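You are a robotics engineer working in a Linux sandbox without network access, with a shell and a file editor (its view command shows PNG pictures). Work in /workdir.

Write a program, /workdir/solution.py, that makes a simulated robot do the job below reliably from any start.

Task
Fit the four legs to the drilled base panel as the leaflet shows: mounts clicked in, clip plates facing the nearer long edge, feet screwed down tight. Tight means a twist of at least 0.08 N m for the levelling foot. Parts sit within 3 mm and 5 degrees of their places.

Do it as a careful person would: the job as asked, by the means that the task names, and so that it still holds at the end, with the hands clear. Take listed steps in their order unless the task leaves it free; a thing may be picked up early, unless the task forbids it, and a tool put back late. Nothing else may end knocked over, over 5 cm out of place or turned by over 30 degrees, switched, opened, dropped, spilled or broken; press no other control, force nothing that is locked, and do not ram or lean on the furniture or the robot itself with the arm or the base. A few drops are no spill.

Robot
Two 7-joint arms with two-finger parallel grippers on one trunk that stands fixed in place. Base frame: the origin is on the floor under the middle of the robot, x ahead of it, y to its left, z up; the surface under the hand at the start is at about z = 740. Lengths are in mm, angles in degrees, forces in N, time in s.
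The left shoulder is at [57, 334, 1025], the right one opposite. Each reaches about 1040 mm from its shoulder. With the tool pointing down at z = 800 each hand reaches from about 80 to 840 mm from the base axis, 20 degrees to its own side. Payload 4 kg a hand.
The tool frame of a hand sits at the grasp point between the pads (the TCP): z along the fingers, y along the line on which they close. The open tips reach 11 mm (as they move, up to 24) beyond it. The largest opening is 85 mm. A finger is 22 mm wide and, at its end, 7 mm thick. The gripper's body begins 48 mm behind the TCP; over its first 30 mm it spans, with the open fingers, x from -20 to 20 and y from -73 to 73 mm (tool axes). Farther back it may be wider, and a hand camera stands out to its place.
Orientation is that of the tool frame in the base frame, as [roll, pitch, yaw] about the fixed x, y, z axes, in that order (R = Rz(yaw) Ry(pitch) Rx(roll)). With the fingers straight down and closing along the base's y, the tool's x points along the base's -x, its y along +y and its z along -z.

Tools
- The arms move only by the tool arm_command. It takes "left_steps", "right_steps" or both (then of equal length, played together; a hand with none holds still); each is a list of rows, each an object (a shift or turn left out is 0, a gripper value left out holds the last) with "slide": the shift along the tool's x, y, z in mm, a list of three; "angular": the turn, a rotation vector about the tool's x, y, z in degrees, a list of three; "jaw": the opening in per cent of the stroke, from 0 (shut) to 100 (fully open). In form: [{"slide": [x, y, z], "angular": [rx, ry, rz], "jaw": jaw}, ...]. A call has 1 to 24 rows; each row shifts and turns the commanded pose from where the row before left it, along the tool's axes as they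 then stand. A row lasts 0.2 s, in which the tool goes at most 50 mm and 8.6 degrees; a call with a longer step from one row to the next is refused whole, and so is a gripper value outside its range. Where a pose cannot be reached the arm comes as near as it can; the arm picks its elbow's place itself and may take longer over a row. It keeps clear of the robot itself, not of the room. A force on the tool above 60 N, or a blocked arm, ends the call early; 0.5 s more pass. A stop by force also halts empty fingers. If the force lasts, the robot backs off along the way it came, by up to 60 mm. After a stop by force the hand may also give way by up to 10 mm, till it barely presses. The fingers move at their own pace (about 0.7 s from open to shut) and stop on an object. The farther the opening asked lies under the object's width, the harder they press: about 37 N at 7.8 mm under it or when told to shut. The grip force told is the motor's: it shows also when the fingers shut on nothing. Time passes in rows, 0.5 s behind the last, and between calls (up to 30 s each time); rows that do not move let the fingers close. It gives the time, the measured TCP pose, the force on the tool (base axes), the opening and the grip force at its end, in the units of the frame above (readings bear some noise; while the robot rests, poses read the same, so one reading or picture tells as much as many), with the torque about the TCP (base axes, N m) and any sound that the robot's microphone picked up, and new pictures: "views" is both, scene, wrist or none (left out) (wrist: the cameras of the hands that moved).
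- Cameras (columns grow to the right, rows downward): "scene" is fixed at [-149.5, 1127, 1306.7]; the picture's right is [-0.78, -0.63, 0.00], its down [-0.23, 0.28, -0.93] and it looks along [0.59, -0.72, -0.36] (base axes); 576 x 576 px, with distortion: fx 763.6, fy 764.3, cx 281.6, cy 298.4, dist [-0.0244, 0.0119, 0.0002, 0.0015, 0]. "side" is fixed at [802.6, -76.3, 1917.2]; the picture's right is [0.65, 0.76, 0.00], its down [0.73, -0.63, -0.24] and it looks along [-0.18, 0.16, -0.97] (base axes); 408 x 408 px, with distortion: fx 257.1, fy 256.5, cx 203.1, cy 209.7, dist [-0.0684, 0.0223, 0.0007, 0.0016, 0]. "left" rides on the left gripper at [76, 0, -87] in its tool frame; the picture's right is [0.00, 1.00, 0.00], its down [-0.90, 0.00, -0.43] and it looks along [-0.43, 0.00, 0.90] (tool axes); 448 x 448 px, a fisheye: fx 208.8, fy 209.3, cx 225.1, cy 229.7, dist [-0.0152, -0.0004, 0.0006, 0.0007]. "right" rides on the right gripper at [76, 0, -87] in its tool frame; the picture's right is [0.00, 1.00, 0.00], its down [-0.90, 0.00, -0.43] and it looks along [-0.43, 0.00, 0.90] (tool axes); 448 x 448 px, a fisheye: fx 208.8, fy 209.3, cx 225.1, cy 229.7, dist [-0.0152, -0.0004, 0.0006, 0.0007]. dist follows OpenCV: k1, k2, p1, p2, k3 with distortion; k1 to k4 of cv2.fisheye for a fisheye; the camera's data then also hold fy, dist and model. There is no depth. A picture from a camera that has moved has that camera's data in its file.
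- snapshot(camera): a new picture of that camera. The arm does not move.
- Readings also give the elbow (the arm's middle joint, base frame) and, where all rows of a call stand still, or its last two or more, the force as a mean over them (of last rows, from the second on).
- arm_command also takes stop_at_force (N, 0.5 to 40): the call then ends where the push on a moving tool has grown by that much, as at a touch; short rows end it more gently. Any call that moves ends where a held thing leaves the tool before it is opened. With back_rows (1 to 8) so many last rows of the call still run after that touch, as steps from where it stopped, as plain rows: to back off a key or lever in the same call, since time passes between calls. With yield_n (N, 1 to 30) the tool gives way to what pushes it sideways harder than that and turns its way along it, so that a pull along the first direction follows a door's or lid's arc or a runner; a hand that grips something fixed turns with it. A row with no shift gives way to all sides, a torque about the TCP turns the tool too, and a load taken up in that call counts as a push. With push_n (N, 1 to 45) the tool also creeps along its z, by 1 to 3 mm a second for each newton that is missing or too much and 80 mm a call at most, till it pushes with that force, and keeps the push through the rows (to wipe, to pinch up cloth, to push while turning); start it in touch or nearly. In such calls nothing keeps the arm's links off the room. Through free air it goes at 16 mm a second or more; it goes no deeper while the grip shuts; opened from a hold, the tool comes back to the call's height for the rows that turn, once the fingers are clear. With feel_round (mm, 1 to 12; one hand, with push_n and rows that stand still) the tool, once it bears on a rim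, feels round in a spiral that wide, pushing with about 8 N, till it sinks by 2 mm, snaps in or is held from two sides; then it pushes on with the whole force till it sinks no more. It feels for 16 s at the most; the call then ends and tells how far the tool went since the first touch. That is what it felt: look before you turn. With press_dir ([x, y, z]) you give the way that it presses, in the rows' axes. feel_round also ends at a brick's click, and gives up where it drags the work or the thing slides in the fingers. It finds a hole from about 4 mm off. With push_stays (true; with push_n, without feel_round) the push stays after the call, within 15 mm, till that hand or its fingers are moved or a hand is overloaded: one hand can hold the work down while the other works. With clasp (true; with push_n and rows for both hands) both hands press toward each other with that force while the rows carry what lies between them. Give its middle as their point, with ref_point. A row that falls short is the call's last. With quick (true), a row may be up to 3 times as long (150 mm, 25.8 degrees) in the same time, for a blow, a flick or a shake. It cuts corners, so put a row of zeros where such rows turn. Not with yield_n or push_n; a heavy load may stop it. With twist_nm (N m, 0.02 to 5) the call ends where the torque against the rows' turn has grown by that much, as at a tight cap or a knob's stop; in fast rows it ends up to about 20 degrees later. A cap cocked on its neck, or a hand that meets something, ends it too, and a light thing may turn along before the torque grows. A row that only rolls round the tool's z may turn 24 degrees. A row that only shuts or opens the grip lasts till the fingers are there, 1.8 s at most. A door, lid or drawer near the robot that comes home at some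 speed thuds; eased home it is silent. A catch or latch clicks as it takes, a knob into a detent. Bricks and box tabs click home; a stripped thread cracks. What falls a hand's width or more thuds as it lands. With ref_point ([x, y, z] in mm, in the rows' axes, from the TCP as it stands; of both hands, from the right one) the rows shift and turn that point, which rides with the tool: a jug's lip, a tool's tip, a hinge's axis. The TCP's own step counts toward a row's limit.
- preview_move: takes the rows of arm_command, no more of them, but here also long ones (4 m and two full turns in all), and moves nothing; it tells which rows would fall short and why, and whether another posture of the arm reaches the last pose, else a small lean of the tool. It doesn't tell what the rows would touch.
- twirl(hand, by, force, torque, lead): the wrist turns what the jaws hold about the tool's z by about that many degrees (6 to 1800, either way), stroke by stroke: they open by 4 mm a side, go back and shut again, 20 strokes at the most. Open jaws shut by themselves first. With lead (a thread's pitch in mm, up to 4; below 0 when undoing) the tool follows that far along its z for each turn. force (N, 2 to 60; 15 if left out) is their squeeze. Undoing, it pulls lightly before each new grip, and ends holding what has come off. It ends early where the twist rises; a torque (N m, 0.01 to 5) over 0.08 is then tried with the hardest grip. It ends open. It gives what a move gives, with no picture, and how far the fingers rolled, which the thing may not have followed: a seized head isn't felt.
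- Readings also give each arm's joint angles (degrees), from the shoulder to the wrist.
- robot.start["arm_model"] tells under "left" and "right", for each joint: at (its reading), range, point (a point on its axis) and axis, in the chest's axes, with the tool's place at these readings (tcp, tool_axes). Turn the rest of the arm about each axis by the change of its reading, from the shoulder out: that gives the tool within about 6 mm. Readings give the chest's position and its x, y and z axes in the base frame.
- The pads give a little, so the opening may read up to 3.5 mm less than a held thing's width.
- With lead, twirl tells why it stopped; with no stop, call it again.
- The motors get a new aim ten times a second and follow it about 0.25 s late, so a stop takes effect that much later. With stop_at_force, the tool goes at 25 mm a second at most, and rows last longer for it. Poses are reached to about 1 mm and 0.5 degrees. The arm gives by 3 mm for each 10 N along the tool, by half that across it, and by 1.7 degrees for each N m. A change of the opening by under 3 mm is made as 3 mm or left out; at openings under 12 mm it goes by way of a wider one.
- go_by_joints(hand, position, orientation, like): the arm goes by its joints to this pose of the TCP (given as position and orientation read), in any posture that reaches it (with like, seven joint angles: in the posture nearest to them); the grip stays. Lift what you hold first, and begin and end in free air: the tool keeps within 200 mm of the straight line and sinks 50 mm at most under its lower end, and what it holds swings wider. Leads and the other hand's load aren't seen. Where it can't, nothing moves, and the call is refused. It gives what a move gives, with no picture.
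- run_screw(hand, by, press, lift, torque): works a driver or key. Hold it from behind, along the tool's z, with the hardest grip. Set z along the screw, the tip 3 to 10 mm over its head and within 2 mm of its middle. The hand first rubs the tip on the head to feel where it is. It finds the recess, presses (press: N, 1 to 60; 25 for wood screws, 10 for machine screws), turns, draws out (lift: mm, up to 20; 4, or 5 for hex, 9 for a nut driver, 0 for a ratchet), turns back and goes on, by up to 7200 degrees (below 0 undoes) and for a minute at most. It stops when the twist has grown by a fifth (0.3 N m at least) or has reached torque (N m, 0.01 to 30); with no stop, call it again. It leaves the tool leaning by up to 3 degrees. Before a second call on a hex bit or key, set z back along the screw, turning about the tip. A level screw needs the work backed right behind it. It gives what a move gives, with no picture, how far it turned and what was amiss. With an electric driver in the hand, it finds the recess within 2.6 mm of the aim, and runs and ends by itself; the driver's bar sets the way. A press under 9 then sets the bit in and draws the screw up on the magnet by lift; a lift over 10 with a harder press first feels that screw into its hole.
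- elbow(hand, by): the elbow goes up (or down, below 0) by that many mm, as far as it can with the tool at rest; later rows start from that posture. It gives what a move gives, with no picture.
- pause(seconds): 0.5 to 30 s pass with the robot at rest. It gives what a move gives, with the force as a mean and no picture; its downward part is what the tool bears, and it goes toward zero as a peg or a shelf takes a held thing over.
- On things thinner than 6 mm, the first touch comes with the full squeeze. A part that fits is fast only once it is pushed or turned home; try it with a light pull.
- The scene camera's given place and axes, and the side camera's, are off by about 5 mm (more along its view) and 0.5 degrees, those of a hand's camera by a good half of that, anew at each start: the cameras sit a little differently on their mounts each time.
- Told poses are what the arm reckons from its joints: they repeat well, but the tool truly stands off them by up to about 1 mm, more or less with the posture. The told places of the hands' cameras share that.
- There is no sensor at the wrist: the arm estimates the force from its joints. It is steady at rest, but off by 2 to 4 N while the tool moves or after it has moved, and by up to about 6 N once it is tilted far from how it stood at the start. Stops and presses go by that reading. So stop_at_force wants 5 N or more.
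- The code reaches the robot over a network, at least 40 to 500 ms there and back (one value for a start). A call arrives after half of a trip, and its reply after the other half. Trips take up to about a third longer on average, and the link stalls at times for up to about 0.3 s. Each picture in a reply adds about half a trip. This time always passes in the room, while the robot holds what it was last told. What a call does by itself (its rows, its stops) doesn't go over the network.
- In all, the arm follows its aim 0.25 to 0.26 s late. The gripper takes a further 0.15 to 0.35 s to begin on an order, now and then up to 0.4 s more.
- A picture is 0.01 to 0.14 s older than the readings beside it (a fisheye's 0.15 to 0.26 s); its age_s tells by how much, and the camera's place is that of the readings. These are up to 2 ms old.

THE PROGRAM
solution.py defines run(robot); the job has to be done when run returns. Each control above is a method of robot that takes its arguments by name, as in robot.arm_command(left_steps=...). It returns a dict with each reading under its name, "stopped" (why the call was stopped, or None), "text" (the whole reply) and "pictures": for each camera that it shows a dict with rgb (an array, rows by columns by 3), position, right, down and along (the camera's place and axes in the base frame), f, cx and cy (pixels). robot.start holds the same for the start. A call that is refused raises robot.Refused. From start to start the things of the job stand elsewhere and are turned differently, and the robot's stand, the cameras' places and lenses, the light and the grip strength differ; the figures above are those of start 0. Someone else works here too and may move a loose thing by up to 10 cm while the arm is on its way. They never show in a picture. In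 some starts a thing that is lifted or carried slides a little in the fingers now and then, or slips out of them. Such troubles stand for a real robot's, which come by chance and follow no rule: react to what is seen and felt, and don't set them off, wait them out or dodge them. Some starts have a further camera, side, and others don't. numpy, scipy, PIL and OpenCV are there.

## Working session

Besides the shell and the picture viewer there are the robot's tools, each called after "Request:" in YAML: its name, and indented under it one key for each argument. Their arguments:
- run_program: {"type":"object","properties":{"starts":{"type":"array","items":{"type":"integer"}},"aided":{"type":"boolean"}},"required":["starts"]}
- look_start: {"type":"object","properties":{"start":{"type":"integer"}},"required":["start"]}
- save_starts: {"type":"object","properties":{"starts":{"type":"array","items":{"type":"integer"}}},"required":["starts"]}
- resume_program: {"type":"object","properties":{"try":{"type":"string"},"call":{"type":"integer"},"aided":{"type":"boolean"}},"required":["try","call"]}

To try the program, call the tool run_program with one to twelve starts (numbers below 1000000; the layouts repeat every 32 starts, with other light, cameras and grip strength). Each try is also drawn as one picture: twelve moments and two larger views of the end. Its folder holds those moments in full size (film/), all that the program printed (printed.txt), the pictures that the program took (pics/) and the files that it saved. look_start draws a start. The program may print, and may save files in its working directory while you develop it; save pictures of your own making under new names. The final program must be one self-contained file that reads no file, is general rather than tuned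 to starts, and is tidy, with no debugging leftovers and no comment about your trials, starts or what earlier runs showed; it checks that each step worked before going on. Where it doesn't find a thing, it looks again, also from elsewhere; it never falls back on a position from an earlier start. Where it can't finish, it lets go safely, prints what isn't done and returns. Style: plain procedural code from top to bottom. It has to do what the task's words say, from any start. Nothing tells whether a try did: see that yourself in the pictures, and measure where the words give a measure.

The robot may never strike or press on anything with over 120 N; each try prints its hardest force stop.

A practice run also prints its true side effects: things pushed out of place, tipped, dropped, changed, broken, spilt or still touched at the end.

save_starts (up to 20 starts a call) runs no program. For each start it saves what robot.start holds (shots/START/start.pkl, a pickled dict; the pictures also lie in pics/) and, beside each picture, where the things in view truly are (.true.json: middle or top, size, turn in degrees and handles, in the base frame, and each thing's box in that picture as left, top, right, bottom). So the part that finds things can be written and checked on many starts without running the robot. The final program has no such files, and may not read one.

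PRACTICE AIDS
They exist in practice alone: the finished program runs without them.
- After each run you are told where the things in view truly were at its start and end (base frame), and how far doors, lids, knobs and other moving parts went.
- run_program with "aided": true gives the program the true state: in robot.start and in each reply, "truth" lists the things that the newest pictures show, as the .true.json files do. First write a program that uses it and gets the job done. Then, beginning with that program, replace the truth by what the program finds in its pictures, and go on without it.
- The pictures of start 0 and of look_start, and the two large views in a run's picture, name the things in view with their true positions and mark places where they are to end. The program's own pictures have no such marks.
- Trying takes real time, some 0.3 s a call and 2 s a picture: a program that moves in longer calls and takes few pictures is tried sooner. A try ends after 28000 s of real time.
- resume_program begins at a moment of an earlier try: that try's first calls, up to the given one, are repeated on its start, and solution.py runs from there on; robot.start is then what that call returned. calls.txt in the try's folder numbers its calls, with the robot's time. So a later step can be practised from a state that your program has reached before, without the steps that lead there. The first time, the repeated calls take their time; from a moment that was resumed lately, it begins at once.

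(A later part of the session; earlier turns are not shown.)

```bash
cd /workdir && cut -c1-260 runs/010_start0/trace.txt
```

```text
  31.8 calibrated left [ 1.1  -2.14  4.24 -0.16  0.17  0.05] [603.29  25.25 754.27  -0.19] [212.5 214.  203.5] 0.1726562537497353
  64.8 calibrated right [ 1.29  0.48  0.67  0.23  0.13 -0.09] [604.75  23.34 756.31  -0.04] [200.5 193.  174.5] 0.22544153069679718
  64.8 things 16 [('m', 575, 311), ('m', 464, 292), ('m', 592, -260), ('f', 864, 253), ('f', 670, -357), ('m', 481, -258), ('f', 715, 403), ('f', 554, -449), ('c', 616, 424), ('c', 574, -358), ('c', 477, 446), ('t', 788, -481), ('t', 745, 507), ('t', 695, -254
  64.8 step mount far right 0
  64.8 plan direct 5.1 right [592.1, -260.4, 739.9] y81.2 t[-0.0, 0.0] pitch 0 open 63 pick [ 592. -260.  778. -189.   -0.   -0.   -0.] goal [ 693. -132.  785. -180.    0.    0.    0.]
  93.7 #18 pick mount [592.1, -260.4, 739.9] y81.2 t[-0.0, 0.0] -> [591.9, -259.8, 739.9] y81.4 t[-0.0, 0.0] 0.97
 100.7     r {'stop_at_force': 12} [592.1, -259.9, 776.9] [-180.0, 0.0, -8.4] F [0.3, -1.3, 2.9] gap 63.1 q4 86.6 q7 -13.3 []
 104.5 #19 aim
 104.5 hold mount [0.3, 0.0, -37.3] y-89.9 t[0.0, -0.0] -> [2.1, 1.5, -37.3] y-89.9 t[0.6, -0.1] 1.0
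 104.5 seat mount [-0.28  0.39  0.  ] 4
 107.4     r {'stop_at_force': 8} [694.9, -129.5, 797.6] [-179.9, 0.4, -0.3] F [-0.2, 0.3, 2.0] gap 42.5 q4 48.2 q7 -16.6 []
 107.4   at [0.2, 0.4, 4.0] y89.9 t[-0.2, -0.0]
 109.2     r {'push_n': 7} [694.3, -129.5, 792.7] [-179.9, 0.6, -0.1] F [-3.6, -0.8, 6.5] gap 42.5 q4 48.2 q7 -16.4 []
 109.2   at [-0.6, 0.4, -0.9] y90.1 t[0.0, -0.0]
 109.2   at [-0.6, 0.4, -0.9] y90.1 t[0.0, -0.0]
 113.3     r {'push_n': 12, 'feel_round': 3} [693.0, -130.2, 785.5] [-179.9, 0.2, -0.6] F [0.0, 0.1, 1.8] gap 42.5 q4 49.8 q7 -16.9 ['the right tool went since the first touch: [-1.5, -0.5, -7.1]', 'stopped in row 4 (right hand): it sank and bears again, or is
 113.3   at [-1.6, -0.3, -8.1] y89.6 t[-0.4, -0.0]
 115.5     r {'push_n': 20} [693.4, -130.1, 785.2] [-179.9, 0.2, -0.3] F [-8.1, -2.7, 19.8] gap 42.5 q4 49.5 q7 -16.5 []
 115.5   at [-1.2, -0.2, -8.4] y89.9 t[-0.4, -0.0]
 117.7     r {'push_n': 32} [692.9, -130.2, 784.4] [-180.0, 0.1, -0.3] F [-13.2, -3.9, 31.2] gap 42.5 q4 49.7 q7 -16.6 ['heard: snap']
 117.7   at [-1.6, -0.4, -9.2] y89.9 t[-0.5, 0.1]
 123.5 #20 check
 123.5 step mount near right 0
 123.5 plan direct 5.0 right [481.8, -258.9, 740.6] y119.6 t[-0.0, 0.0] pitch 0 open 63 pick [ 482. -259.  778. -240.   -0.   -0.   -0.] goal [ 517. -132.  785.  -90.    0.    0.    0.]
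 126.5 #21 pick mount [481.8, -258.9, 740.6] y119.6 t[-0.0, 0.0] -> [482.2, -259.0, 740.6] y119.8 t[-0.0, 0.0] 0.93
 133.6     r {'stop_at_force': 12} [482.1, -259.9, 778.1] [179.9, -0.2, -60.3] F [0.1, -0.1, 1.4] gap 63.1 q4 109.9 q7 -56.0 []
 140.3 #22 aim
 140.3 hold mount [0.5, 0.0, -37.7] y0.1 t[-0.2, -0.0] -> [4.0, 0.1, -38.2] y0.0 t[-0.3, 0.0] 0.99
 140.3 seat mount [0.44 0.03 0.  ] 4
 143.2     r {'stop_at_force': 8} [516.8, -127.2, 798.3] [179.9, -0.4, 90.1] F [-0.4, 0.5, 1.8] gap 42.5 q4 93.8 q7 46.5 []
 143.2   at [-0.1, 0.7, 3.8] y-89.8 t[-0.1, -0.1]
 144.9     r {'push_n': 7} [517.2, -128.0, 791.5] [179.8, -0.3, 90.1] F [-1.4, -0.1, 2.5] gap 42.5 q4 94.0 q7 46.2 []
 144.9   at [0.4, -0.2, -3.0] y-89.8 t[-0.2, 0.0]
 144.9   at [0.4, -0.2, -3.0] y-89.8 t[-0.2, 0.0]
 144.9   at [0.4, -0.2, -3.0] y-89.8 t[-0.2, 0.0]
 147.1     r {'push_n': 20} [517.5, -127.7, 786.5] [179.9, -0.2, 90.0] F [-5.5, -3.0, 18.8] gap 42.5 q4 94.0 q7 46.0 []
 147.1   at [0.6, 0.0, -8.0] y-89.9 t[-0.1, 0.1]
 149.3     r {'push_n': 32} [517.6, -127.7, 786.3] [180.0, -0.3, 89.9] F [-9.6, -4.9, 31.9] gap 42.5 q4 93.8 q7 46.1 []
 149.3   at [0.6, 0.1, -8.2] y-90.0 t[0.0, 0.0]
 151.5     r {'push_n': 45} [517.1, -128.3, 784.6] [179.9, -0.3, 89.9] F [-11.8, -7.7, 44.1] gap 42.5 q4 94.0 q7 46.0 ['heard: snap']
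 151.5   at [0.2, -0.5, -9.9] y-90.0 t[-0.1, 0.0]
 157.2 #23 check
 157.2 step mount far left 0
 157.2 plan direct 4.5 left [464.2, 292.2, 738.7] y2.6 t[-0.0, 0.0] pitch 0 open 63 pick [464. 292. 776.  93.  -0.  -0.  -0.] goal [692. 180. 783. 180.   0.   0.   0.]
 163.4 #24 pick mount [464.2, 292.2, 738.7] y2.6 t[-0.0, 0.0] -> [463.8, 291.7, 738.7] y2.4 t[-0.0, 0.0] 0.93
 170.5     l {'stop_at_force': 12} [463.2, 291.6, 776.0] [179.5, 0.1, -87.4] F [-0.4, 0.4, 1.9] gap 63.1 q4 113.0 q7 57.1 []
 175.7 #25 aim
 175.7 hold mount [0.1, -0.1, -37.8] y-89.8 t[0.1, 0.3] -> [2.5, -0.9, -39.1] y-90.0 t[0.1, 0.4] 1.0
 175.7 seat mount [-1.03  0.15  0.  ] 4
 178.7     l {'stop_at_force': 8} [693.8, 179.4, 796.5] [179.1, 0.0, -0.1] F [-1.5, 0.3, 1.6] gap 42.5 q4 54.4 q7 -12.8 []
 178.7   at [0.5, -0.4, 3.2] y90.1 t[-0.1, 0.5]
 180.4     l {'push_n': 7} [693.6, 178.9, 792.0] [179.5, 0.0, 0.0] F [-2.5, -0.1, 6.6] gap 42.5 q4 54.4 q7 -13.1 []
 180.4   at [0.3, -0.7, -1.3] y90.2 t[-0.1, 0.1]
 180.4   at [0.3, -0.7, -1.3] y90.2 t[-0.1, 0.1]
 180.4   at [0.3, -0.7, -1.3] y90.2 t[-0.1, 0.1]
 182.6     l {'push_n': 20} [693.4, 178.9, 791.8] [179.6, -0.1, -0.2] F [-9.2, 1.8, 20.2] gap 42.5 q4 54.5 q7 -13.1 []
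 182.6   at [0.2, -0.6, -1.5] y90.0 t[-0.2, -0.0]
 184.8     l {'push_n': 32} [693.3, 178.9, 791.6] [179.7, -0.2, -0.2] F [-14.7, 3.6, 31.5] gap 42.5 q4 54.6 q7 -13.2 []
 184.8   at [0.2, -0.5, -1.7] y90.0 t[-0.3, -0.1]
 186.9     l {'push_n': 45} [693.3, 178.9, 791.5] [179.8, -0.3, -0.1] F [-20.4, 4.7, 45.3] gap 42.5 q4 54.6 q7 -13.3 []
 186.9   at [0.2, -0.4, -1.8] y90.1 t[-0.4, -0.2]
 186.9 PRINT far left leg, mount: the mount did not go home
 191.2     l {} [694.2, 179.1, 860.0] [179.5, -0.2, -0.1] F [-1.3, -0.3, -0.7] gap 56.3 q4 50.6 q7 -13.1 ['heard: snap']
 212.8   seed [688.35 184.13 755.29] 0.91 None
 212.8   seed [572.6  308.36 739.29] 0.9 ('mount', '[575.4, 311.6, 738.4] y60.8 t[0.0, 0.0]', 0.96, np.float64(0.7))
 212.8   seed [692.31 164.12 755.29] 0.88 None
 212.8   seed [700.38 200.1  755.29] 0.87 None
 212.8   seed [716.8  404.07 739.29] 0.86 ('foot', '[715.4, 403.4, 738.3] y-1.6 t[-0.0, 0.0]', 0.99, np.float64(0.69))
 212.8   seed [868.49 251.76 739.29] 0.84 ('foot', '[864.7, 254.1, 738.5] y0.6 t[-0.0, 0.0]', 0.98, np.float64(0.57))
 212.8   seed [708.34 180.08 755.29] 0.81 None
 212.8   seed [672.32 168.16 755.29] 0.8 None
 212.8   seed [680.39 204.14 755.29] 0.73 None
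 212.8   seed [668.36 188.17 755.29] 0.71 None
 212.8   seed [708.42 220.08 755.29] 0.58 None
 212.8   seed [720.39 204.06 755.29] 0.56 None
 212.8   seed [676.28 148.15 755.29] 0.56 None
 212.8   seed [636.84 424.23 739.29] 0.55 ('clip', '[615.7, 424.5, 738.9] y-2.4 t[0.0, 0.0]', 0.83, np.float64(0.72))
 212.8   seed [456.91 456.6  739.29] 0.52 ('clip', '[477.1, 446.4, 739.1] y157.9 t[-0.0, 0.0]', 0.8, np.float64(0.76))
 212.8   seed [749.02 512.   739.29] 0.51 ('tube', '[745.7, 507.7, 739.0] y17.3 t[-0.1, 0.0]', 0.86, np.float64(0.47))
 212.8   seed [712.3  160.08 755.29] 0.51 None
 212.8   seed [700.55 280.1  739.29] 0.5 ('tube', '[701.7, 282.6, 738.8] y83.1 t[-0.1, 0.0]', 0.89, np.float64(0.48))
 212.8   seed [696.27 144.11 755.29] 0.45 None
 212.8   seed [660.4  208.18 755.29] 0.26 None
 212.8   seed [688.43 224.13 755.29] 0.26 None
 212.8   seed [728.35 184.04 755.29] 0.25 None
 212.8   seed [656.28 152.19 755.29] 0.21 None
 212.8   seed [652.32 172.2  755.29] 0.19 None
 212.8   seed [728.43 224.04 755.29] 0.18 None
 212.8   seed [708.46 236.08 739.29] 0.16 None
 212.8 things 15 [('f', 670, -357), ('f', 554, -449), ('c', 574, -358), ('t', 788, -481), ('t', 695, -254), ('c', 488, -356), ('m', 575, 311), ('f', 715, 403), ('f', 864, 254), ('c', 615, 424), ('c', 477, 446), ('t', 745, 507), ('t', 701, 282)]
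 212.8 step mount far left 1
 212.8 plan direct 5.1 left [575.4, 311.6, 738.4] y60.8 t[0.0, 0.0] pitch 0 open 63 pick [575. 312. 776. 241.  -0.   0.   0.] goal [691. 180. 783. 270.   0.   0.   0.]
 246.0 #32 pick mount [575.4, 311.6, 738.4] y60.8 t[0.0, 0.0] -> [575.4, 311.3, 738.4] y60.7 t[-0.0, -0.0] 0.91
 246.0   seed [692.38 200.12 755.29] 0.81 ('mount', '[687.5, 190.4, 755.1] y92.3 t[-0.0, -0.0]', 0.57, np.float64(0.84))
 246.0 PRINT far left leg, mount: things are not where they were
 270.6   seed [696.36 188.11 755.29] 0.92 None
 270.6   seed [688.32 168.13 755.29] 0.91 None
 270.6   seed [572.6  308.36 739.29] 0.9 ('mount', '[575.5, 311.8, 738.3] y60.5 t[0.0, 0.0]', 0.93, np.float64(0.72))
 270.6   seed [868.49 251.76 739.29] 0.85 ('foot', '[864.9, 254.1, 738.5] y-3.0 t[-0.0, 0.0]', 0.96, np.float64(0.58))
 270.6   seed [716.8  404.07 739.29] 0.84 ('foot', '[715.1, 403.4, 738.4] y2.4 t[-0.0, -0.0]', 0.98, np.float64(0.64))
 270.6   seed [676.35 184.15 755.29] 0.83 None
 270.6   seed [712.38 200.08 755.29] 0.82 None
 270.6   seed [708.32 172.08 755.29] 0.75 None
 270.6   seed [692.4  208.12 755.29] 0.7 None
 270.6   seed [672.29 156.16 755.29] 0.67 None
 270.6   seed [692.28 148.12 755.29] 0.6 None
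 270.6   seed [636.84 424.23 739.29] 0.57 ('clip', '[615.9, 424.6, 739.0] y-2.3 t[0.0, 0.0]', 0.82, np.float64(0.73))
 270.6   seed [716.42 220.07 755.29] 0.53 None
 270.6   seed [672.39 204.16 755.29] 0.53 None
 270.6   seed [456.91 456.6  739.29] 0.52 ('clip', '[477.0, 447.0, 738.9] y158.1 t[-0.0, 0.0]', 0.83, np.float64(0.74))
 270.6   seed [749.03 516.   739.29] 0.46 ('tube', '[745.8, 507.8, 739.1] y14.7 t[-0.0, -0.0]', 0.87, np.float64(0.39))
 270.6   seed [700.55 284.1  739.29] 0.45 ('tube', '[701.3, 282.9, 738.5] y83.2 t[-0.0, -0.0]', 0.85, np.float64(0.46))
 270.6   seed [712.28 152.08 755.29] 0.35 None
 270.6   seed [732.39 204.04 755.29] 0.29 None
 270.6   seed [728.35 184.04 755.29] 0.28 None
 270.6   seed [656.32 172.19 755.29] 0.27 None
 270.6   seed [696.44 228.11 755.29] 0.21 None
 270.6   seed [712.46 236.08 739.29] 0.15 None
 270.6   seed [783.79 -88.07 739.29] 0.15 None
 270.6   seed [668.25 136.17 755.29] 0.14 None
 270.6 things 15 [('f', 670, -357), ('f', 554, -449), ('c', 574, -358), ('t', 788, -481), ('t', 695, -254), ('c', 488, -356), ('m', 575, 311), ('f', 864, 254), ('f', 715, 403), ('c', 615, 424), ('c', 477, 446), ('t', 745, 507), ('t', 701, 282)]
 270.6 step mount far left 2
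 270.6 plan direct 5.1 left [575.5, 311.8, 738.3] y60.5 t[0.0, 0.0] pitch 0 open 63 pick [576. 312. 776. 241.  -0.   0.   0.] goal [691. 180. 783. 270.   0.   0.   0.]
 304.3 #39 pick mount [575.5, 311.8, 738.3] y60.5 t[0.0, 0.0] -> [575.0, 311.5, 738.2] y60.7 t[-0.0, -0.0] 0.98
 304.3   seed [692.38 200.12 755.29] 0.82 ('mount', '[686.7, 191.0, 755.1] y92.4 t[-0.0, -0.0]', 0.56, np.float64(0.8))
 304.3   seed [720.41 212.06 755.29] 0.29 None
 304.3 PRINT far left leg, mount: things are not where they were
 329.7   seed [692.35 184.12 755.29] 0.93 None
 329.7   seed [572.6  308.36 739.29] 0.91 ('mount', '[575.6, 311.6, 738.6] y60.6 t[-0.0, 0.0]', 0.95, np.float64(0.73))
 329.7   seed [688.31 164.13 755.29] 0.91 None
 329.7   seed [704.38 200.09 755.29] 0.88 None
 329.7   seed [868.49 251.76 739.29] 0.84 ('foot', '[865.0, 254.1, 738.5] y-2.1 t[-0.0, 0.0]', 0.98, np.float64(0.58))
 329.7   seed [716.8  404.07 739.29] 0.84 ('foot', '[715.4, 403.4, 738.5] y2.5 t[-0.0, -0.0]', 0.99, np.float64(0.63))
 329.7   seed [672.34 180.16 755.29] 0.79 None
 329.7   seed [708.32 172.08 755.29] 0.77 None
 329.7   seed [676.38 200.15 755.29] 0.77 None
 329.7   seed [668.3  160.17 755.29] 0.63 None
 329.7   seed [636.84 424.23 739.29] 0.61 ('clip', '[616.3, 424.2, 738.9] y-0.7 t[0.0, 0.0]', 0.77, np.float64(0.75))
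 329.7   seed [708.42 220.08 755.29] 0.59 None
 329.7   seed [456.9  452.6  739.29] 0.53 ('clip', '[476.8, 446.5, 739.3] y157.8 t[-0.0, 0.0]', 0.81, np.float64(0.76))
 329.7   seed [704.28 148.09 755.29] 0.52 None
 329.7   seed [724.39 204.05 755.29] 0.51 None
 329.7   seed [684.27 144.13 755.29] 0.48 None
 329.7   seed [745.02 512.01 739.29] 0.47 ('tube', '[745.6, 507.9, 739.0] y18.1 t[-0.0, -0.0]', 0.88, np.float64(0.46))
 329.7   seed [700.55 280.1  739.29] 0.41 ('tube', '[701.8, 282.6, 738.7] y-6.8 t[-0.1, 0.0]', 0.87, np.float64(0.46))
 329.7   seed [728.35 184.04 755.29] 0.28 None
 329.7   seed [684.42 220.13 755.29] 0.27 None
 329.7   seed [656.37 196.19 755.29] 0.25 None
 329.7   seed [728.43 224.04 755.29] 0.19 None
 329.7   seed [664.41 216.17 755.29] 0.18 None
 329.7   seed [664.26 140.17 755.29] 0.16 None
 329.7   seed [652.33 176.2  755.29] 0.15 None
 329.7   seed [708.46 236.08 739.29] 0.15 None
 329.7   seed [460.37 192.59 739.29] 0.15 None
 329.7   seed [724.29 156.05 755.29] 0.14 None
 329.7 things 15 [('f', 670, -357), ('f', 554, -449), ('c', 574, -358), ('t', 788, -481), ('t', 695, -254), ('c', 488, -356), ('m', 575, 311), ('f', 865, 254), ('f', 715, 403), ('c', 616, 424), ('c', 476, 446), ('t', 745, 507), ('t', 701, 282)]
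 329.7 step mount far left 3
 329.7 plan direct 5.1 left [575.6, 311.6, 738.6] y60.6 t[-0.0, 0.0] pitch 0 open 63 pick [576. 312. 776. 241.  -0.  -0.  -0.] goal [691. 180. 783. 270.   0.   0.   0.]
 363.1 #46 pick mount [575.6, 311.6, 738.6] y60.6 t[-0.0, 0.0] -> [575.2, 311.2, 738.5] y60.9 t[-0.0, -0.0] 0.96
 363.1   seed [692.38 200.12 755.29] 0.81 ('mount', '[687.0, 190.6, 755.2] y92.5 t[0.0, -0.0]', 0.54, np.float64(0.8))
 363.1   seed [720.41 212.06 755.29] 0.27 None
 363.1 PRINT far left leg, mount: things are not where they were
 388.2   seed [688.35 184.13 755.29] 0.91 None
 388.2   seed [572.6  308.36 739.29] 0.91 ('mount', '[575.5, 311.5, 738.6] y60.7 t[-0.0, 0.0]', 0.94, np.float64(0.68))
 388.2   seed [704.37 196.09 755.29] 0.89 None
 388.2   seed [684.31 164.13 755.29] 0.89 None
 388.2   seed [716.8  404.07 739.29] 0.85 ('foot', '[715.3, 403.1, 738.6] y1.4 t[-0.0, 0.0]', 0.99, np.float64(0.66))
 388.2   seed [872.49 251.75 739.29] 0.84 ('foot', '[864.3, 254.1, 738.8] y1.0 t[-0.0, 0.0]', 0.99, np.float64(0.6))
 388.2   seed [704.32 172.09 755.29] 0.84 None
 388.2   seed [684.39 204.13 755.29] 0.75 None
 388.2   seed [668.34 180.17 755.29] 0.72 None
 388.2   seed [708.41 216.08 755.29] 0.68 None
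 388.2   seed [636.84 424.23 739.29] 0.54 ('clip', '[615.8, 424.3, 739.1] y-1.5 t[-0.0, 0.0]', 0.83, np.float64(0.72))
 388.2   seed [664.3  160.17 755.29] 0.54 None
 388.2   seed [700.28 148.1  755.29] 0.53 None
 388.2   seed [700.55 280.1  739.29] 0.53 ('tube', '[701.3, 282.5, 738.7] y82.3 t[-0.0, 0.0]', 0.86, np.float64(0.51))
 388.2   seed [724.38 200.05 755.29] 0.5 None
 388.2   seed [664.38 200.17 755.29] 0.5 None
 388.2   seed [749.03 516.   739.29] 0.5 ('tube', '[745.5, 507.4, 739.0] y105.4 t[-0.0, -0.0]', 0.88, np.float64(0.39))
 388.2   seed [456.91 456.6  739.29] 0.5 ('clip', '[476.9, 446.3, 739.2] y157.5 t[-0.0, 0.0]', 0.83, np.float64(0.79))
 388.2   seed [680.27 144.14 755.29] 0.46 None
 388.2   seed [724.33 176.05 755.29] 0.33 None
 388.2   seed [728.42 220.04 755.29] 0.23 None
 388.2   seed [720.29 156.06 755.29] 0.22 None
 388.2   seed [688.43 224.13 755.29] 0.21 None
 388.2   seed [660.26 140.18 755.29] 0.14 None
 388.2   seed [668.42 220.17 755.29] 0.14 None
 388.2   seed [712.46 236.08 739.29] 0.12 None
 388.2 things 15 [('f', 670, -357), ('f', 554, -449), ('c', 574, -358), ('t', 788, -481), ('t', 695, -254), ('c', 488, -356), ('m', 575, 311), ('f', 715, 403), ('f', 864, 254), ('c', 615, 424), ('t', 701, 282), ('t', 745, 507), ('c', 476, 446)]
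 388.2 end wall 649
```

```bash
cd /workdir && cut -c1-230 runs/010_start23/trace.txt | sed -n '50,400p' | grep -v "^.*plan " | head -190
```

```text
 172.0     l {'stop_at_force': 8} [694.2, 281.2, 797.4] [179.6, -0.6, 0.5] F [-0.2, -0.1, 1.8] gap 42.4 q4 59.8 q7 -14.4 []
 172.0   at [0.1, 0.4, 2.6] y90.1 t[-0.3, 0.2]
 173.8     l {'push_n': 7} [693.7, 281.3, 788.1] [179.6, -0.5, 0.5] F [0.2, -0.4, 0.5] gap 42.4 q4 60.2 q7 -14.5 []
 173.8   at [-0.4, 0.5, -6.7] y90.1 t[-0.2, 0.2]
 173.8   at [-0.4, 0.5, -6.7] y90.1 t[-0.2, 0.2]
 173.8   at [-0.4, 0.5, -6.7] y90.1 t[-0.2, 0.2]
 175.9     l {'push_n': 20} [694.2, 280.7, 786.5] [179.8, -0.4, 0.4] F [-7.5, 0.8, 19.3] gap 42.4 q4 59.6 q7 -14.4 []
 175.9   at [0.0, 0.0, -8.3] y90.0 t[-0.1, 0.0]
 178.1     l {'push_n': 32} [693.8, 281.0, 785.3] [179.9, -0.6, 0.4] F [-13.0, 1.3, 31.7] gap 42.4 q4 60.0 q7 -14.5 ['heard: snap']
 178.1   at [-0.3, 0.4, -9.5] y90.0 t[-0.3, -0.1]
 183.7 #26 check
 183.7 step mount near left 0
 186.6 #27 pick mount [457.3, 426.2, 740.2] y127.6 t[0.0, -0.0] -> [457.8, 424.4, 740.2] y127.3 t[0.0, -0.0] 0.95
 193.8     l {'stop_at_force': 12} [458.1, 424.8, 778.2] [-180.0, 0.0, -52.7] F [-1.3, 0.3, 0.8] gap 63.2 q4 112.5 q7 36.5 []
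 200.7 #28 aim
 200.7 hold mount [-0.2, -0.0, -38.0] y-0.0 t[-0.0, 0.0] -> [-0.8, -0.6, -38.2] y0.0 t[0.5, 0.2] 0.91
 200.7 seat mount [-0.12 -0.35  0.  ] 4
 203.6     l {'stop_at_force': 8} [516.8, 280.5, 797.2] [179.5, 0.7, 90.2] F [-1.4, -0.1, 0.4] gap 42.4 q4 103.5 q7 -88.1 []
 203.6   at [0.2, -0.2, 2.6] y-89.8 t[-0.3, 0.2]
 205.3     l {'push_n': 7} [516.8, 280.4, 787.8] [179.5, 0.7, 90.2] F [-1.1, -2.1, 1.7] gap 42.4 q4 103.9 q7 -87.8 []
 205.3   at [0.2, -0.3, -6.8] y-89.8 t[-0.3, 0.2]
 205.3   at [0.2, -0.3, -6.8] y-89.8 t[-0.3, 0.2]
 205.3   at [0.2, -0.3, -6.8] y-89.8 t[-0.3, 0.2]
 207.5     l {'push_n': 20} [517.3, 280.2, 786.1] [179.8, 0.4, 90.0] F [-6.9, -0.3, 21.3] gap 42.4 q4 103.4 q7 -88.0 []
 207.5   at [0.5, -0.3, -8.5] y-90.0 t[0.0, -0.1]
 209.7     l {'push_n': 32} [517.2, 279.8, 785.1] [179.7, 0.5, 90.1] F [-10.7, 0.5, 33.6] gap 42.4 q4 103.5 q7 -87.7 ['heard: snap']
 209.7   at [0.4, -0.7, -9.5] y-89.9 t[-0.1, -0.0]
 214.7 #29 check
 214.7 step tube near left 0
 220.1 #30 pick tube [424.1, 228.6, 740.4] y50.6 t[0.1, -0.0] -> [424.3, 228.3, 740.4] y50.4 t[0.1, -0.0] 0.96
 225.8     l {'stop_at_force': 12} [424.0, 228.4, 816.2] [179.9, 0.3, -39.8] F [-0.2, -1.6, 1.7] gap 54.0 q4 116.8 q7 6.0 []
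 229.3 #31 aim
 229.3 hold tube [0.4, -0.1, -76.0] y-89.8 t[-0.2, 0.1] -> [0.5, -0.8, -76.1] y-90.0 t[-0.1, 0.2] 0.82
 229.3 seat tube [ 0.4  -0.18 -8.94] 0.9687214294370227
 232.3     l {'stop_at_force': 8} [517.1, 280.7, 861.2] [179.7, 0.2, -0.2] F [-1.4, 0.9, 0.7] gap 34.0 q4 98.8 q7 -12.9 []
 232.3   at [-0.4, 0.3, 28.7] y89.8 t[0.3, 0.1]
 234.0     l {'push_n': 7} [517.0, 280.6, 849.5] [179.7, 0.2, -0.2] F [-2.0, -0.9, 0.6] gap 34.0 q4 99.6 q7 -13.1 []
 234.0   at [-0.5, 0.2, 17.0] y89.8 t[0.3, 0.1]
 234.0   at [-0.5, 0.2, 17.0] y89.8 t[0.3, 0.1]
 234.0   at [-0.5, 0.2, 17.0] y89.8 t[0.3, 0.1]
 236.2     l {'push_n': 8} [516.6, 280.7, 837.8] [179.8, 0.2, -0.2] F [-0.9, -1.0, 3.9] gap 34.0 q4 100.3 q7 -13.4 []
 236.2   at [-0.9, 0.4, 5.3] y89.8 t[0.3, -0.0]
 240.3 #32 check
 240.3 step tube far left 0
 243.4 #33 pick tube [732.3, 411.6, 739.8] y41.8 t[-0.0, -0.1] -> [732.6, 411.3, 739.8] y40.3 t[-0.0, -0.1] 0.95
 248.8     l {'stop_at_force': 12} [733.0, 410.7, 814.6] [-179.8, 0.0, 40.3] F [-2.9, 0.0, 2.3] gap 54.4 q4 42.7 q7 -33.0 []
 253.1 #34 aim
 253.1 hold tube [0.1, 0.1, -75.2] y180.0 t[0.1, -0.1] -> [2.1, -0.9, -75.1] y-179.9 t[-0.6, -0.2] 0.92
 253.1 seat tube [ 0.33  0.41 -8.94] 0.8926435877174373
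 256.1     l {'stop_at_force': 8} [694.2, 281.6, 859.7] [-179.8, -0.5, -0.3] F [-0.6, 0.1, 0.2] gap 34.0 q4 56.3 q7 -8.2 []
 256.1   at [0.2, 0.7, 28.3] y-0.2 t[0.1, -0.0]
 257.8     l {'push_n': 7} [693.7, 281.1, 847.9] [-179.8, -0.2, -0.3] F [-4.7, -0.6, 2.4] gap 34.0 q4 56.6 q7 -8.3 []
 257.8   at [-0.7, 0.2, 16.5] y-0.2 t[0.4, -0.0]
 257.8   at [-0.7, 0.2, 16.5] y-0.2 t[0.4, -0.0]
 257.8   at [-0.7, 0.2, 16.5] y-0.2 t[0.4, -0.0]
 260.0     l {'push_n': 8} [693.7, 281.1, 836.3] [-179.8, -0.3, -0.2] F [-4.5, 0.2, 5.2] gap 34.0 q4 57.6 q7 -8.5 []
 260.0   at [-0.6, 0.2, 4.9] y-0.1 t[0.3, -0.0]
 264.4 #35 check
 264.4 step tube near right 0
 271.4 #36 pick tube [717.4, -199.8, 740.1] y41.4 t[-0.0, -0.0] -> [717.6, -199.6, 740.0] y41.0 t[0.0, -0.0] 0.96
 276.8     r {'stop_at_force': 12} [717.8, -200.1, 815.1] [180.0, -0.1, 40.9] F [2.1, 1.6, 0.3] gap 54.0 q4 46.5 q7 34.2 []
 281.7 #37 aim
 281.7 hold tube [0.1, -0.0, -75.5] y-179.9 t[-0.1, 0.0] -> [1.3, 0.4, -75.1] y-178.8 t[-0.5, 0.6] 0.75
 281.7 seat tube [ 0.21  0.24 -8.93] 0.9597323587282217
 284.6     r {'stop_at_force': 8} [517.1, -28.2, 858.8] [179.3, -0.5, -1.0] F [-0.1, 1.0, 0.3] gap 34.0 q4 80.9 q7 -23.0 []
 284.6   at [-0.3, 0.7, 27.9] y0.1 t[0.0, 0.1]
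 286.4     r {'push_n': 7} [516.7, -29.2, 845.8] [179.3, -0.5, -1.0] F [1.6, 0.3, 2.1] gap 34.0 q4 81.9 q7 -22.7 []
 286.4   at [-0.7, -0.2, 14.9] y0.1 t[0.0, 0.1]
 286.4   at [-0.7, -0.2, 14.9] y0.1 t[0.0, 0.1]
 286.4   at [-0.7, -0.2, 14.9] y0.1 t[0.0, 0.1]
 288.6     r {'push_n': 8} [517.3, -29.1, 836.8] [179.4, -0.4, -1.1] F [-1.8, -2.5, 8.5] gap 34.0 q4 82.1 q7 -22.5 []
 288.6   at [-0.2, -0.0, 5.9] y-0.0 t[0.1, -0.0]
 292.9 #38 check
 292.9 step tube far right 0
 297.7 #39 pick tube [879.2, -125.2, 740.0] y72.5 t[-0.0, -0.0] -> [880.0, -126.1, 740.0] y72.3 t[-0.0, -0.0] 1.0
 303.2     r {'stop_at_force': 12} [875.5, -131.2, 812.8] [-180.0, -34.8, 42.6] F [1.2, 3.2, 0.1] gap 54.4 q4 40.1 q7 48.4 []
 310.5 #40 stage
 310.5 hold tube [36.8, 0.1, -64.5] y-150.4 t[-32.9, -0.1] -> [36.6, -0.5, -64.6] y-151.0 t[-32.9, -0.2] 0.96
 313.2     r {'stop_at_force': 6} [571.3, 98.9, 829.6] [-179.8, -34.9, 60.5] F [0.6, 5.0, 2.5] gap 34.0 q4 93.1 q7 44.9 []
 320.9 #41 pick tube [574.5, 104.8, 755.8] y90.2 t[0.0, 0.0] -> [575.0, 105.4, 755.7] y89.0 t[0.0, 0.0] 0.92
 320.9   seed [600.11 121.41 756.05] 0.44 None
 320.9   seed [552.36 -14.68 756.05] 0.31 None
 320.9   seed [608.07 141.43 756.05] 0.3 None
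 320.9   seed [612.14 105.44 756.05] 0.27 None
 327.6     r {'stop_at_force': 12} [574.7, 105.3, 831.0] [179.8, 0.0, 89.0] F [-0.6, 1.8, 1.2] gap 54.4 q4 43.7 q7 48.2 []
 332.9 #42 aim
 332.9 hold tube [0.6, -0.0, -75.6] y-180.0 t[0.1, 0.0] -> [0.6, 0.7, -75.5] y179.2 t[-0.3, -0.0] 0.91
 332.9 seat tube [ 1.28  0.31 -8.92] 0.9373683827388082
 335.9     r {'stop_at_force': 8} [693.2, -29.6, 859.5] [179.9, -0.6, 0.9] F [0.6, 2.1, 0.5] gap 34.0 q4 29.0 q7 -20.9 []
 335.9   at [0.5, -0.0, 28.3] y-0.1 t[-0.3, 0.1]
 337.6     r {'push_n': 7} [692.7, -29.4, 849.2] [179.9, -0.3, 1.0] F [-0.7, 0.2, 0.5] gap 34.0 q4 29.5 q7 -20.7 []
 337.6   at [-0.4, 0.2, 18.0] y0.0 t[-0.0, 0.1]
 337.6   at [-0.4, 0.2, 18.0] y0.0 t[-0.0, 0.1]
 337.6   at [-0.4, 0.2, 18.0] y0.0 t[-0.0, 0.1]
 339.8     r {'push_n': 8} [692.5, -29.3, 836.7] [179.9, -0.6, 1.0] F [-1.1, -0.4, 5.7] gap 34.0 q4 31.8 q7 -20.6 []
 339.8   at [-0.2, 0.3, 5.5] y0.0 t[-0.3, 0.1]
 344.3 #43 check
 344.3 step clip far right 0
 347.1 #44 pick clip [584.4, -285.3, 740.0] y27.5 t[0.0, 0.0] -> [583.8, -284.8, 740.0] y26.6 t[0.0, 0.0] 0.75
 354.6     r {'stop_at_force': 12} [584.3, -284.5, 763.7] [-179.8, 0.1, 26.6] F [2.3, 1.3, 1.8] gap 62.4 q4 89.2 q7 27.3 []
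 359.7 #45 aim
 359.7 hold clip [0.7, 0.0, -24.1] y-180.0 t[0.1, -0.1] -> [0.5, 0.8, -24.5] y-179.8 t[-0.3, -0.2] 0.93
 359.7 seat clip [-0.28 -0.12  5.5 ] 0.875009055694159
 362.7     r {'stop_at_force': 8} [692.0, -30.6, 874.3] [-179.8, -0.4, 0.1] F [-1.0, 1.3, -0.1] gap 42.4 q4 27.6 q7 -21.7 []
 362.7   at [-1.0, -0.8, 94.1] y0.1 t[-0.1, 0.0]
 364.4     r {'push_n': 7} [692.2, -30.3, 861.3] [-179.8, -0.4, 0.1] F [0.8, 1.1, 1.9] gap 42.4 q4 29.1 q7 -21.6 []
 364.4   at [-0.8, -0.5, 81.1] y0.1 t[-0.1, 0.0]
 364.4   at [-0.8, -0.5, 81.1] y0.1 t[-0.1, 0.0]
 364.4   at [-0.8, -0.5, 81.1] y0.1 t[-0.1, 0.0]
 369.4     r {'push_n': 8} [692.5, -30.3, 812.6] [-179.8, -0.4, 0.1] F [1.6, 2.3, 1.3] gap 42.4 q4 34.1 q7 -21.0 []
 369.4   at [-0.5, -0.5, 32.4] y0.1 t[-0.1, 0.0]
 371.6     r {'push_n': 12} [692.8, -30.3, 805.5] [-179.8, -0.4, 0.1] F [-3.4, -0.6, 12.1] gap 42.4 q4 34.3 q7 -21.0 []
 371.6   at [-0.2, -0.5, 25.3] y0.1 t[-0.1, 0.0]
 376.4 #46 check
 376.4 step clip near right 0
 379.5 #47 pick clip [467.9, -292.6, 740.2] y174.1 t[0.0, -0.0] -> [468.4, -292.0, 740.2] y173.5 t[-0.0, -0.0] 0.73
 387.2     r {'stop_at_force': 12} [468.6, -292.7, 765.3] [-180.0, 0.2, -6.6] F [0.4, 1.7, 0.4] gap 63.2 q4 113.5 q7 1.5 []
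 392.5 #48 aim
 392.5 hold clip [-0.0, -0.0, -25.2] y-0.0 t[0.1, 0.0] -> [0.7, 1.6, -25.3] y-6.9 t[-0.1, -0.3] 0.49
 392.5 seat clip [-0.07 -0.53  5.51] 0.8124791632272308
 395.4     r {'stop_at_force': 8} [516.7, -28.8, 874.2] [-179.9, 0.1, 7.1] F [0.3, -0.2, -0.2] gap 42.4 q4 79.6 q7 -20.8 []
 395.4   at [-0.5, 0.4, 93.1] y180.0 t[0.2, 0.2]
 397.2     r {'push_n': 7} [517.3, -28.8, 865.6] [-179.9, 0.0, 7.1] F [0.0, -0.9, 0.8] gap 42.4 q4 80.2 q7 -20.7 []
 397.2   at [0.1, 0.4, 84.5] y180.0 t[0.1, 0.2]
 397.2   at [0.1, 0.4, 84.5] y180.0 t[0.1, 0.2]
 397.2   at [0.1, 0.4, 84.5] y180.0 t[0.1, 0.2]
 402.2     r {'push_n': 8} [517.3, -29.3, 809.0] [-179.9, 0.0, 7.1] F [0.7, 3.7, 1.3] gap 42.4 q4 83.2 q7 -20.1 []
 402.2   at [0.1, -0.1, 27.9] y180.0 t[0.1, 0.2]
 404.4     r {'push_n': 12} [517.6, -29.0, 806.8] [-179.9, 0.0, 7.1] F [-4.4, -1.4, 12.1] gap 42.4 q4 83.2 q7 -20.2 []
 404.4   at [0.4, 0.2, 25.7] y180.0 t[0.1, 0.2]
 409.4 #49 check
 409.4 step clip far left 0
 415.3 #50 pick clip [649.8, 464.6, 739.7] y23.8 t[-0.0, 0.0] -> [649.7, 465.0, 739.7] y23.8 t[-0.0, 0.0] 0.72
 422.9     l {'stop_at_force': 12} [649.3, 464.6, 764.3] [-180.0, -0.1, 23.7] F [-0.4, -0.6, 0.5] gap 62.4 q4 69.8 q7 -10.9 []
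 427.4 #51 aim
 427.4 hold clip [-0.5, 0.0, -24.8] y-179.9 t[-0.1, -0.0] -> [-0.1, -0.5, -24.7] y179.7 t[-0.5, -0.1] 0.93
 427.4 seat clip [-0.21 -0.52  5.5 ] 0.9063174822259087
 430.3     l {'stop_at_force': 8} [692.0, 281.3, 875.0] [-179.9, -0.9, 0.5] F [-1.3, -0.7, -1.0] gap 42.4 q4 56.5 q7 -7.8 []
 430.3   at [0.1, 0.3, 94.0] y0.2 t[-0.4, 0.0]
 432.1     l {'push_n': 7} [692.1, 281.2, 861.3] [-179.9, -0.9, 0.5] F [-0.4, -0.8, 1.3] gap 42.4 q4 57.5 q7 -7.9 []
 432.1   at [0.2, 0.2, 80.3] y0.2 t[-0.4, 0.0]
 432.1   at [0.2, 0.2, 80.3] y0.2 t[-0.4, 0.0]
 432.1   at [0.2, 0.2, 80.3] y0.2 t[-0.4, 0.0]
 437.1     l {'push_n': 8} [691.8, 280.8, 805.9] [-179.9, -0.9, 0.5] F [-0.8, -2.3, 1.6] gap 42.4 q4 60.9 q7 -8.2 []
 437.1   at [-0.1, -0.2, 24.9] y0.2 t[-0.4, 0.0]
 441.6 #52 check
 441.6 step clip near left 0
 445.4 #53 pick clip [466.1, 521.0, 740.1] y81.4 t[-0.0, -0.0] -> [466.9, 520.8, 740.2] y82.0 t[-0.0, -0.0] 0.88
 452.9     l {'stop_at_force': 12} [467.0, 521.0, 764.5] [-180.0, 0.4, -98.1] F [-0.1, 0.7, 1.3] gap 63.2 q4 105.2 q7 96.4 []
 459.0 #54 aim
 459.0 hold clip [-0.2, 0.1, -24.7] y0.1 t[0.2, -0.4] -> [-0.1, -0.9, -24.7] y-2.4 t[0.3, 0.0] 0.7
 459.0 seat clip [-0.47  0.01  5.49] 1.0
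 461.9     l {'stop_at_force': 8} [516.3, 279.9, 874.7] [179.9, 0.1, 2.3] F [-3.2, -0.2, 0.9] gap 42.4 q4 98.3 q7 -13.5 []
 461.9   at [0.0, -0.1, 93.6] y179.8 t[-0.2, 0.1]
 463.7     l {'push_n': 7} [516.3, 279.8, 862.7] [179.9, 0.1, 2.3] F [-0.4, 0.2, 0.8] gap 42.4 q4 99.2 q7 -13.6 []
 463.7   at [0.0, -0.2, 81.6] y179.8 t[-0.2, 0.1]
 463.7   at [0.0, -0.2, 81.6] y179.8 t[-0.2, 0.1]
 463.7   at [0.0, -0.2, 81.6] y179.8 t[-0.2, 0.1]
 468.6     l {'push_n': 8} [515.8, 279.7, 815.5] [179.9, 0.1, 2.3] F [-0.6, -0.4, 1.5] gap 42.4 q4 101.8 q7 -14.3 []
 468.6   at [-0.5, -0.3, 34.4] y179.8 t[-0.2, 0.1]
 470.8     l {'push_n': 12} [515.8, 279.6, 806.4] [-179.9, 0.1, 2.4] F [-2.8, -0.6, 11.9] gap 42.4 q4 102.1 q7 -14.7 []
 470.8   at [-0.5, -0.3, 25.3] y179.9 t[-0.2, -0.1]
 475.6 #55 check
 475.6 step foot near left 0
 478.8 #56 pick foot [553.6, 420.5, 740.2] y-1.0 t[-0.0, -0.0] -> [554.6, 420.1, 740.2] y-1.3 t[-0.0, -0.0] 1.0
 486.1     l {'stop_at_force': 12} [553.9, 420.3, 770.5] [-180.0, 0.1, 73.6] F [-1.1, 0.0, 1.2] gap 74.0 q4 94.6 q7 -53.9 []
 492.0 #57 aim
 492.0 hold foot [-0.3, 0.0, -30.8] y105.0 t[0.1, -0.0] -> [2.3, -0.7, -30.8] y105.4 t[0.5, 0.1] 1.0
 492.0 seat foot [-0.09 -0.2   5.49] 1.0
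 495.1     l {'stop_at_force': 8} [518.6, 280.0, 879.9] [179.7, 0.5, -14.9] F [-2.0, 0.0, 0.9] gap 53.6 q4 96.9 q7 2.4 []
 495.1   at [0.1, 0.5, 92.8] y-89.6 t[0.1, 0.2]
 496.9     l {'push_n': 7} [518.7, 279.8, 875.5] [179.7, 0.4, -14.9] F [-1.3, -1.3, 6.5] gap 53.6 q4 97.2 q7 2.3 []
 496.9   at [0.2, 0.2, 88.4] y-89.6 t[-0.0, 0.2]
 496.9   at [0.2, 0.2, 88.4] y-89.6 t[-0.0, 0.2]
 496.9   at [0.2, 0.2, 88.4] y-89.6 t[-0.0, 0.2]
 546.9     l twirl [518.3, 280.1, 873.3] [-179.4, -0.1, 164.8] F [-0.9, 0.7, 0.4] gap 65.6 q4 96.8 q7 154.7 ['fingers rolled: 720.0', 'strokes: 5']
 546.9   at [4.0, -2.1, 86.2] y90.1 t[0.7, 0.5]
 601.3     l twirl [517.1, 280.8, 867.9] [179.4, -0.3, -145.3] F [-1.3, -0.3, -0.9] gap 66.4 q4 97.2 q7 113.2 ['fingers rolled: 522.0', 'strokes: 5', 'stopped: the twist at the wrist rose to the torque asked for']
 601.3   at [2.8, 1.0, 80.8] y140.0 t[0.9, 0.0]
 604.6 #58 check
 604.6 step foot far left 0
 610.3 #59 pick foot [741.0, 518.6, 739.5] y-1.9 t[-0.0, 0.0] -> [740.9, 518.8, 739.5] y-1.0 t[-0.0, 0.0] 0.99
 617.6     l {'stop_at_force': 12} [740.5, 518.4, 769.2] [180.0, 0.1, 14.1] F [-0.7, -0.1, 1.5] gap 74.4 q4 31.2 q7 1.5 []
 623.0 #60 aim
 623.0 hold foot [-0.4, 0.0, -30.2] y164.9 t[0.0, -0.0] -> [1.2, -1.3, -29.8] y166.3 t[0.0, 0.1] 1.0
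 623.0 seat foot [ 1.99 -0.72  5.49] 0.9062684525674163
 625.9     l {'stop_at_force': 8} [695.6, 279.3, 880.3] [179.8, 0.1, -14.8] F [-1.1, 0.2, 0.7] gap 53.6 q4 52.9 q7 7.8 []
 625.9   at [0.3, -0.0, 94.2] y-28.5 t[0.1, 0.1]
 627.7     l {'push_n': 7} [694.9, 279.7, 873.7] [179.9, 0.3, -14.7] F [-3.7, 1.0, 5.9] gap 53.6 q4 53.3 q7 7.8 []
 627.7   at [-0.5, 0.5, 87.6] y-28.4 t[0.3, -0.1]
```

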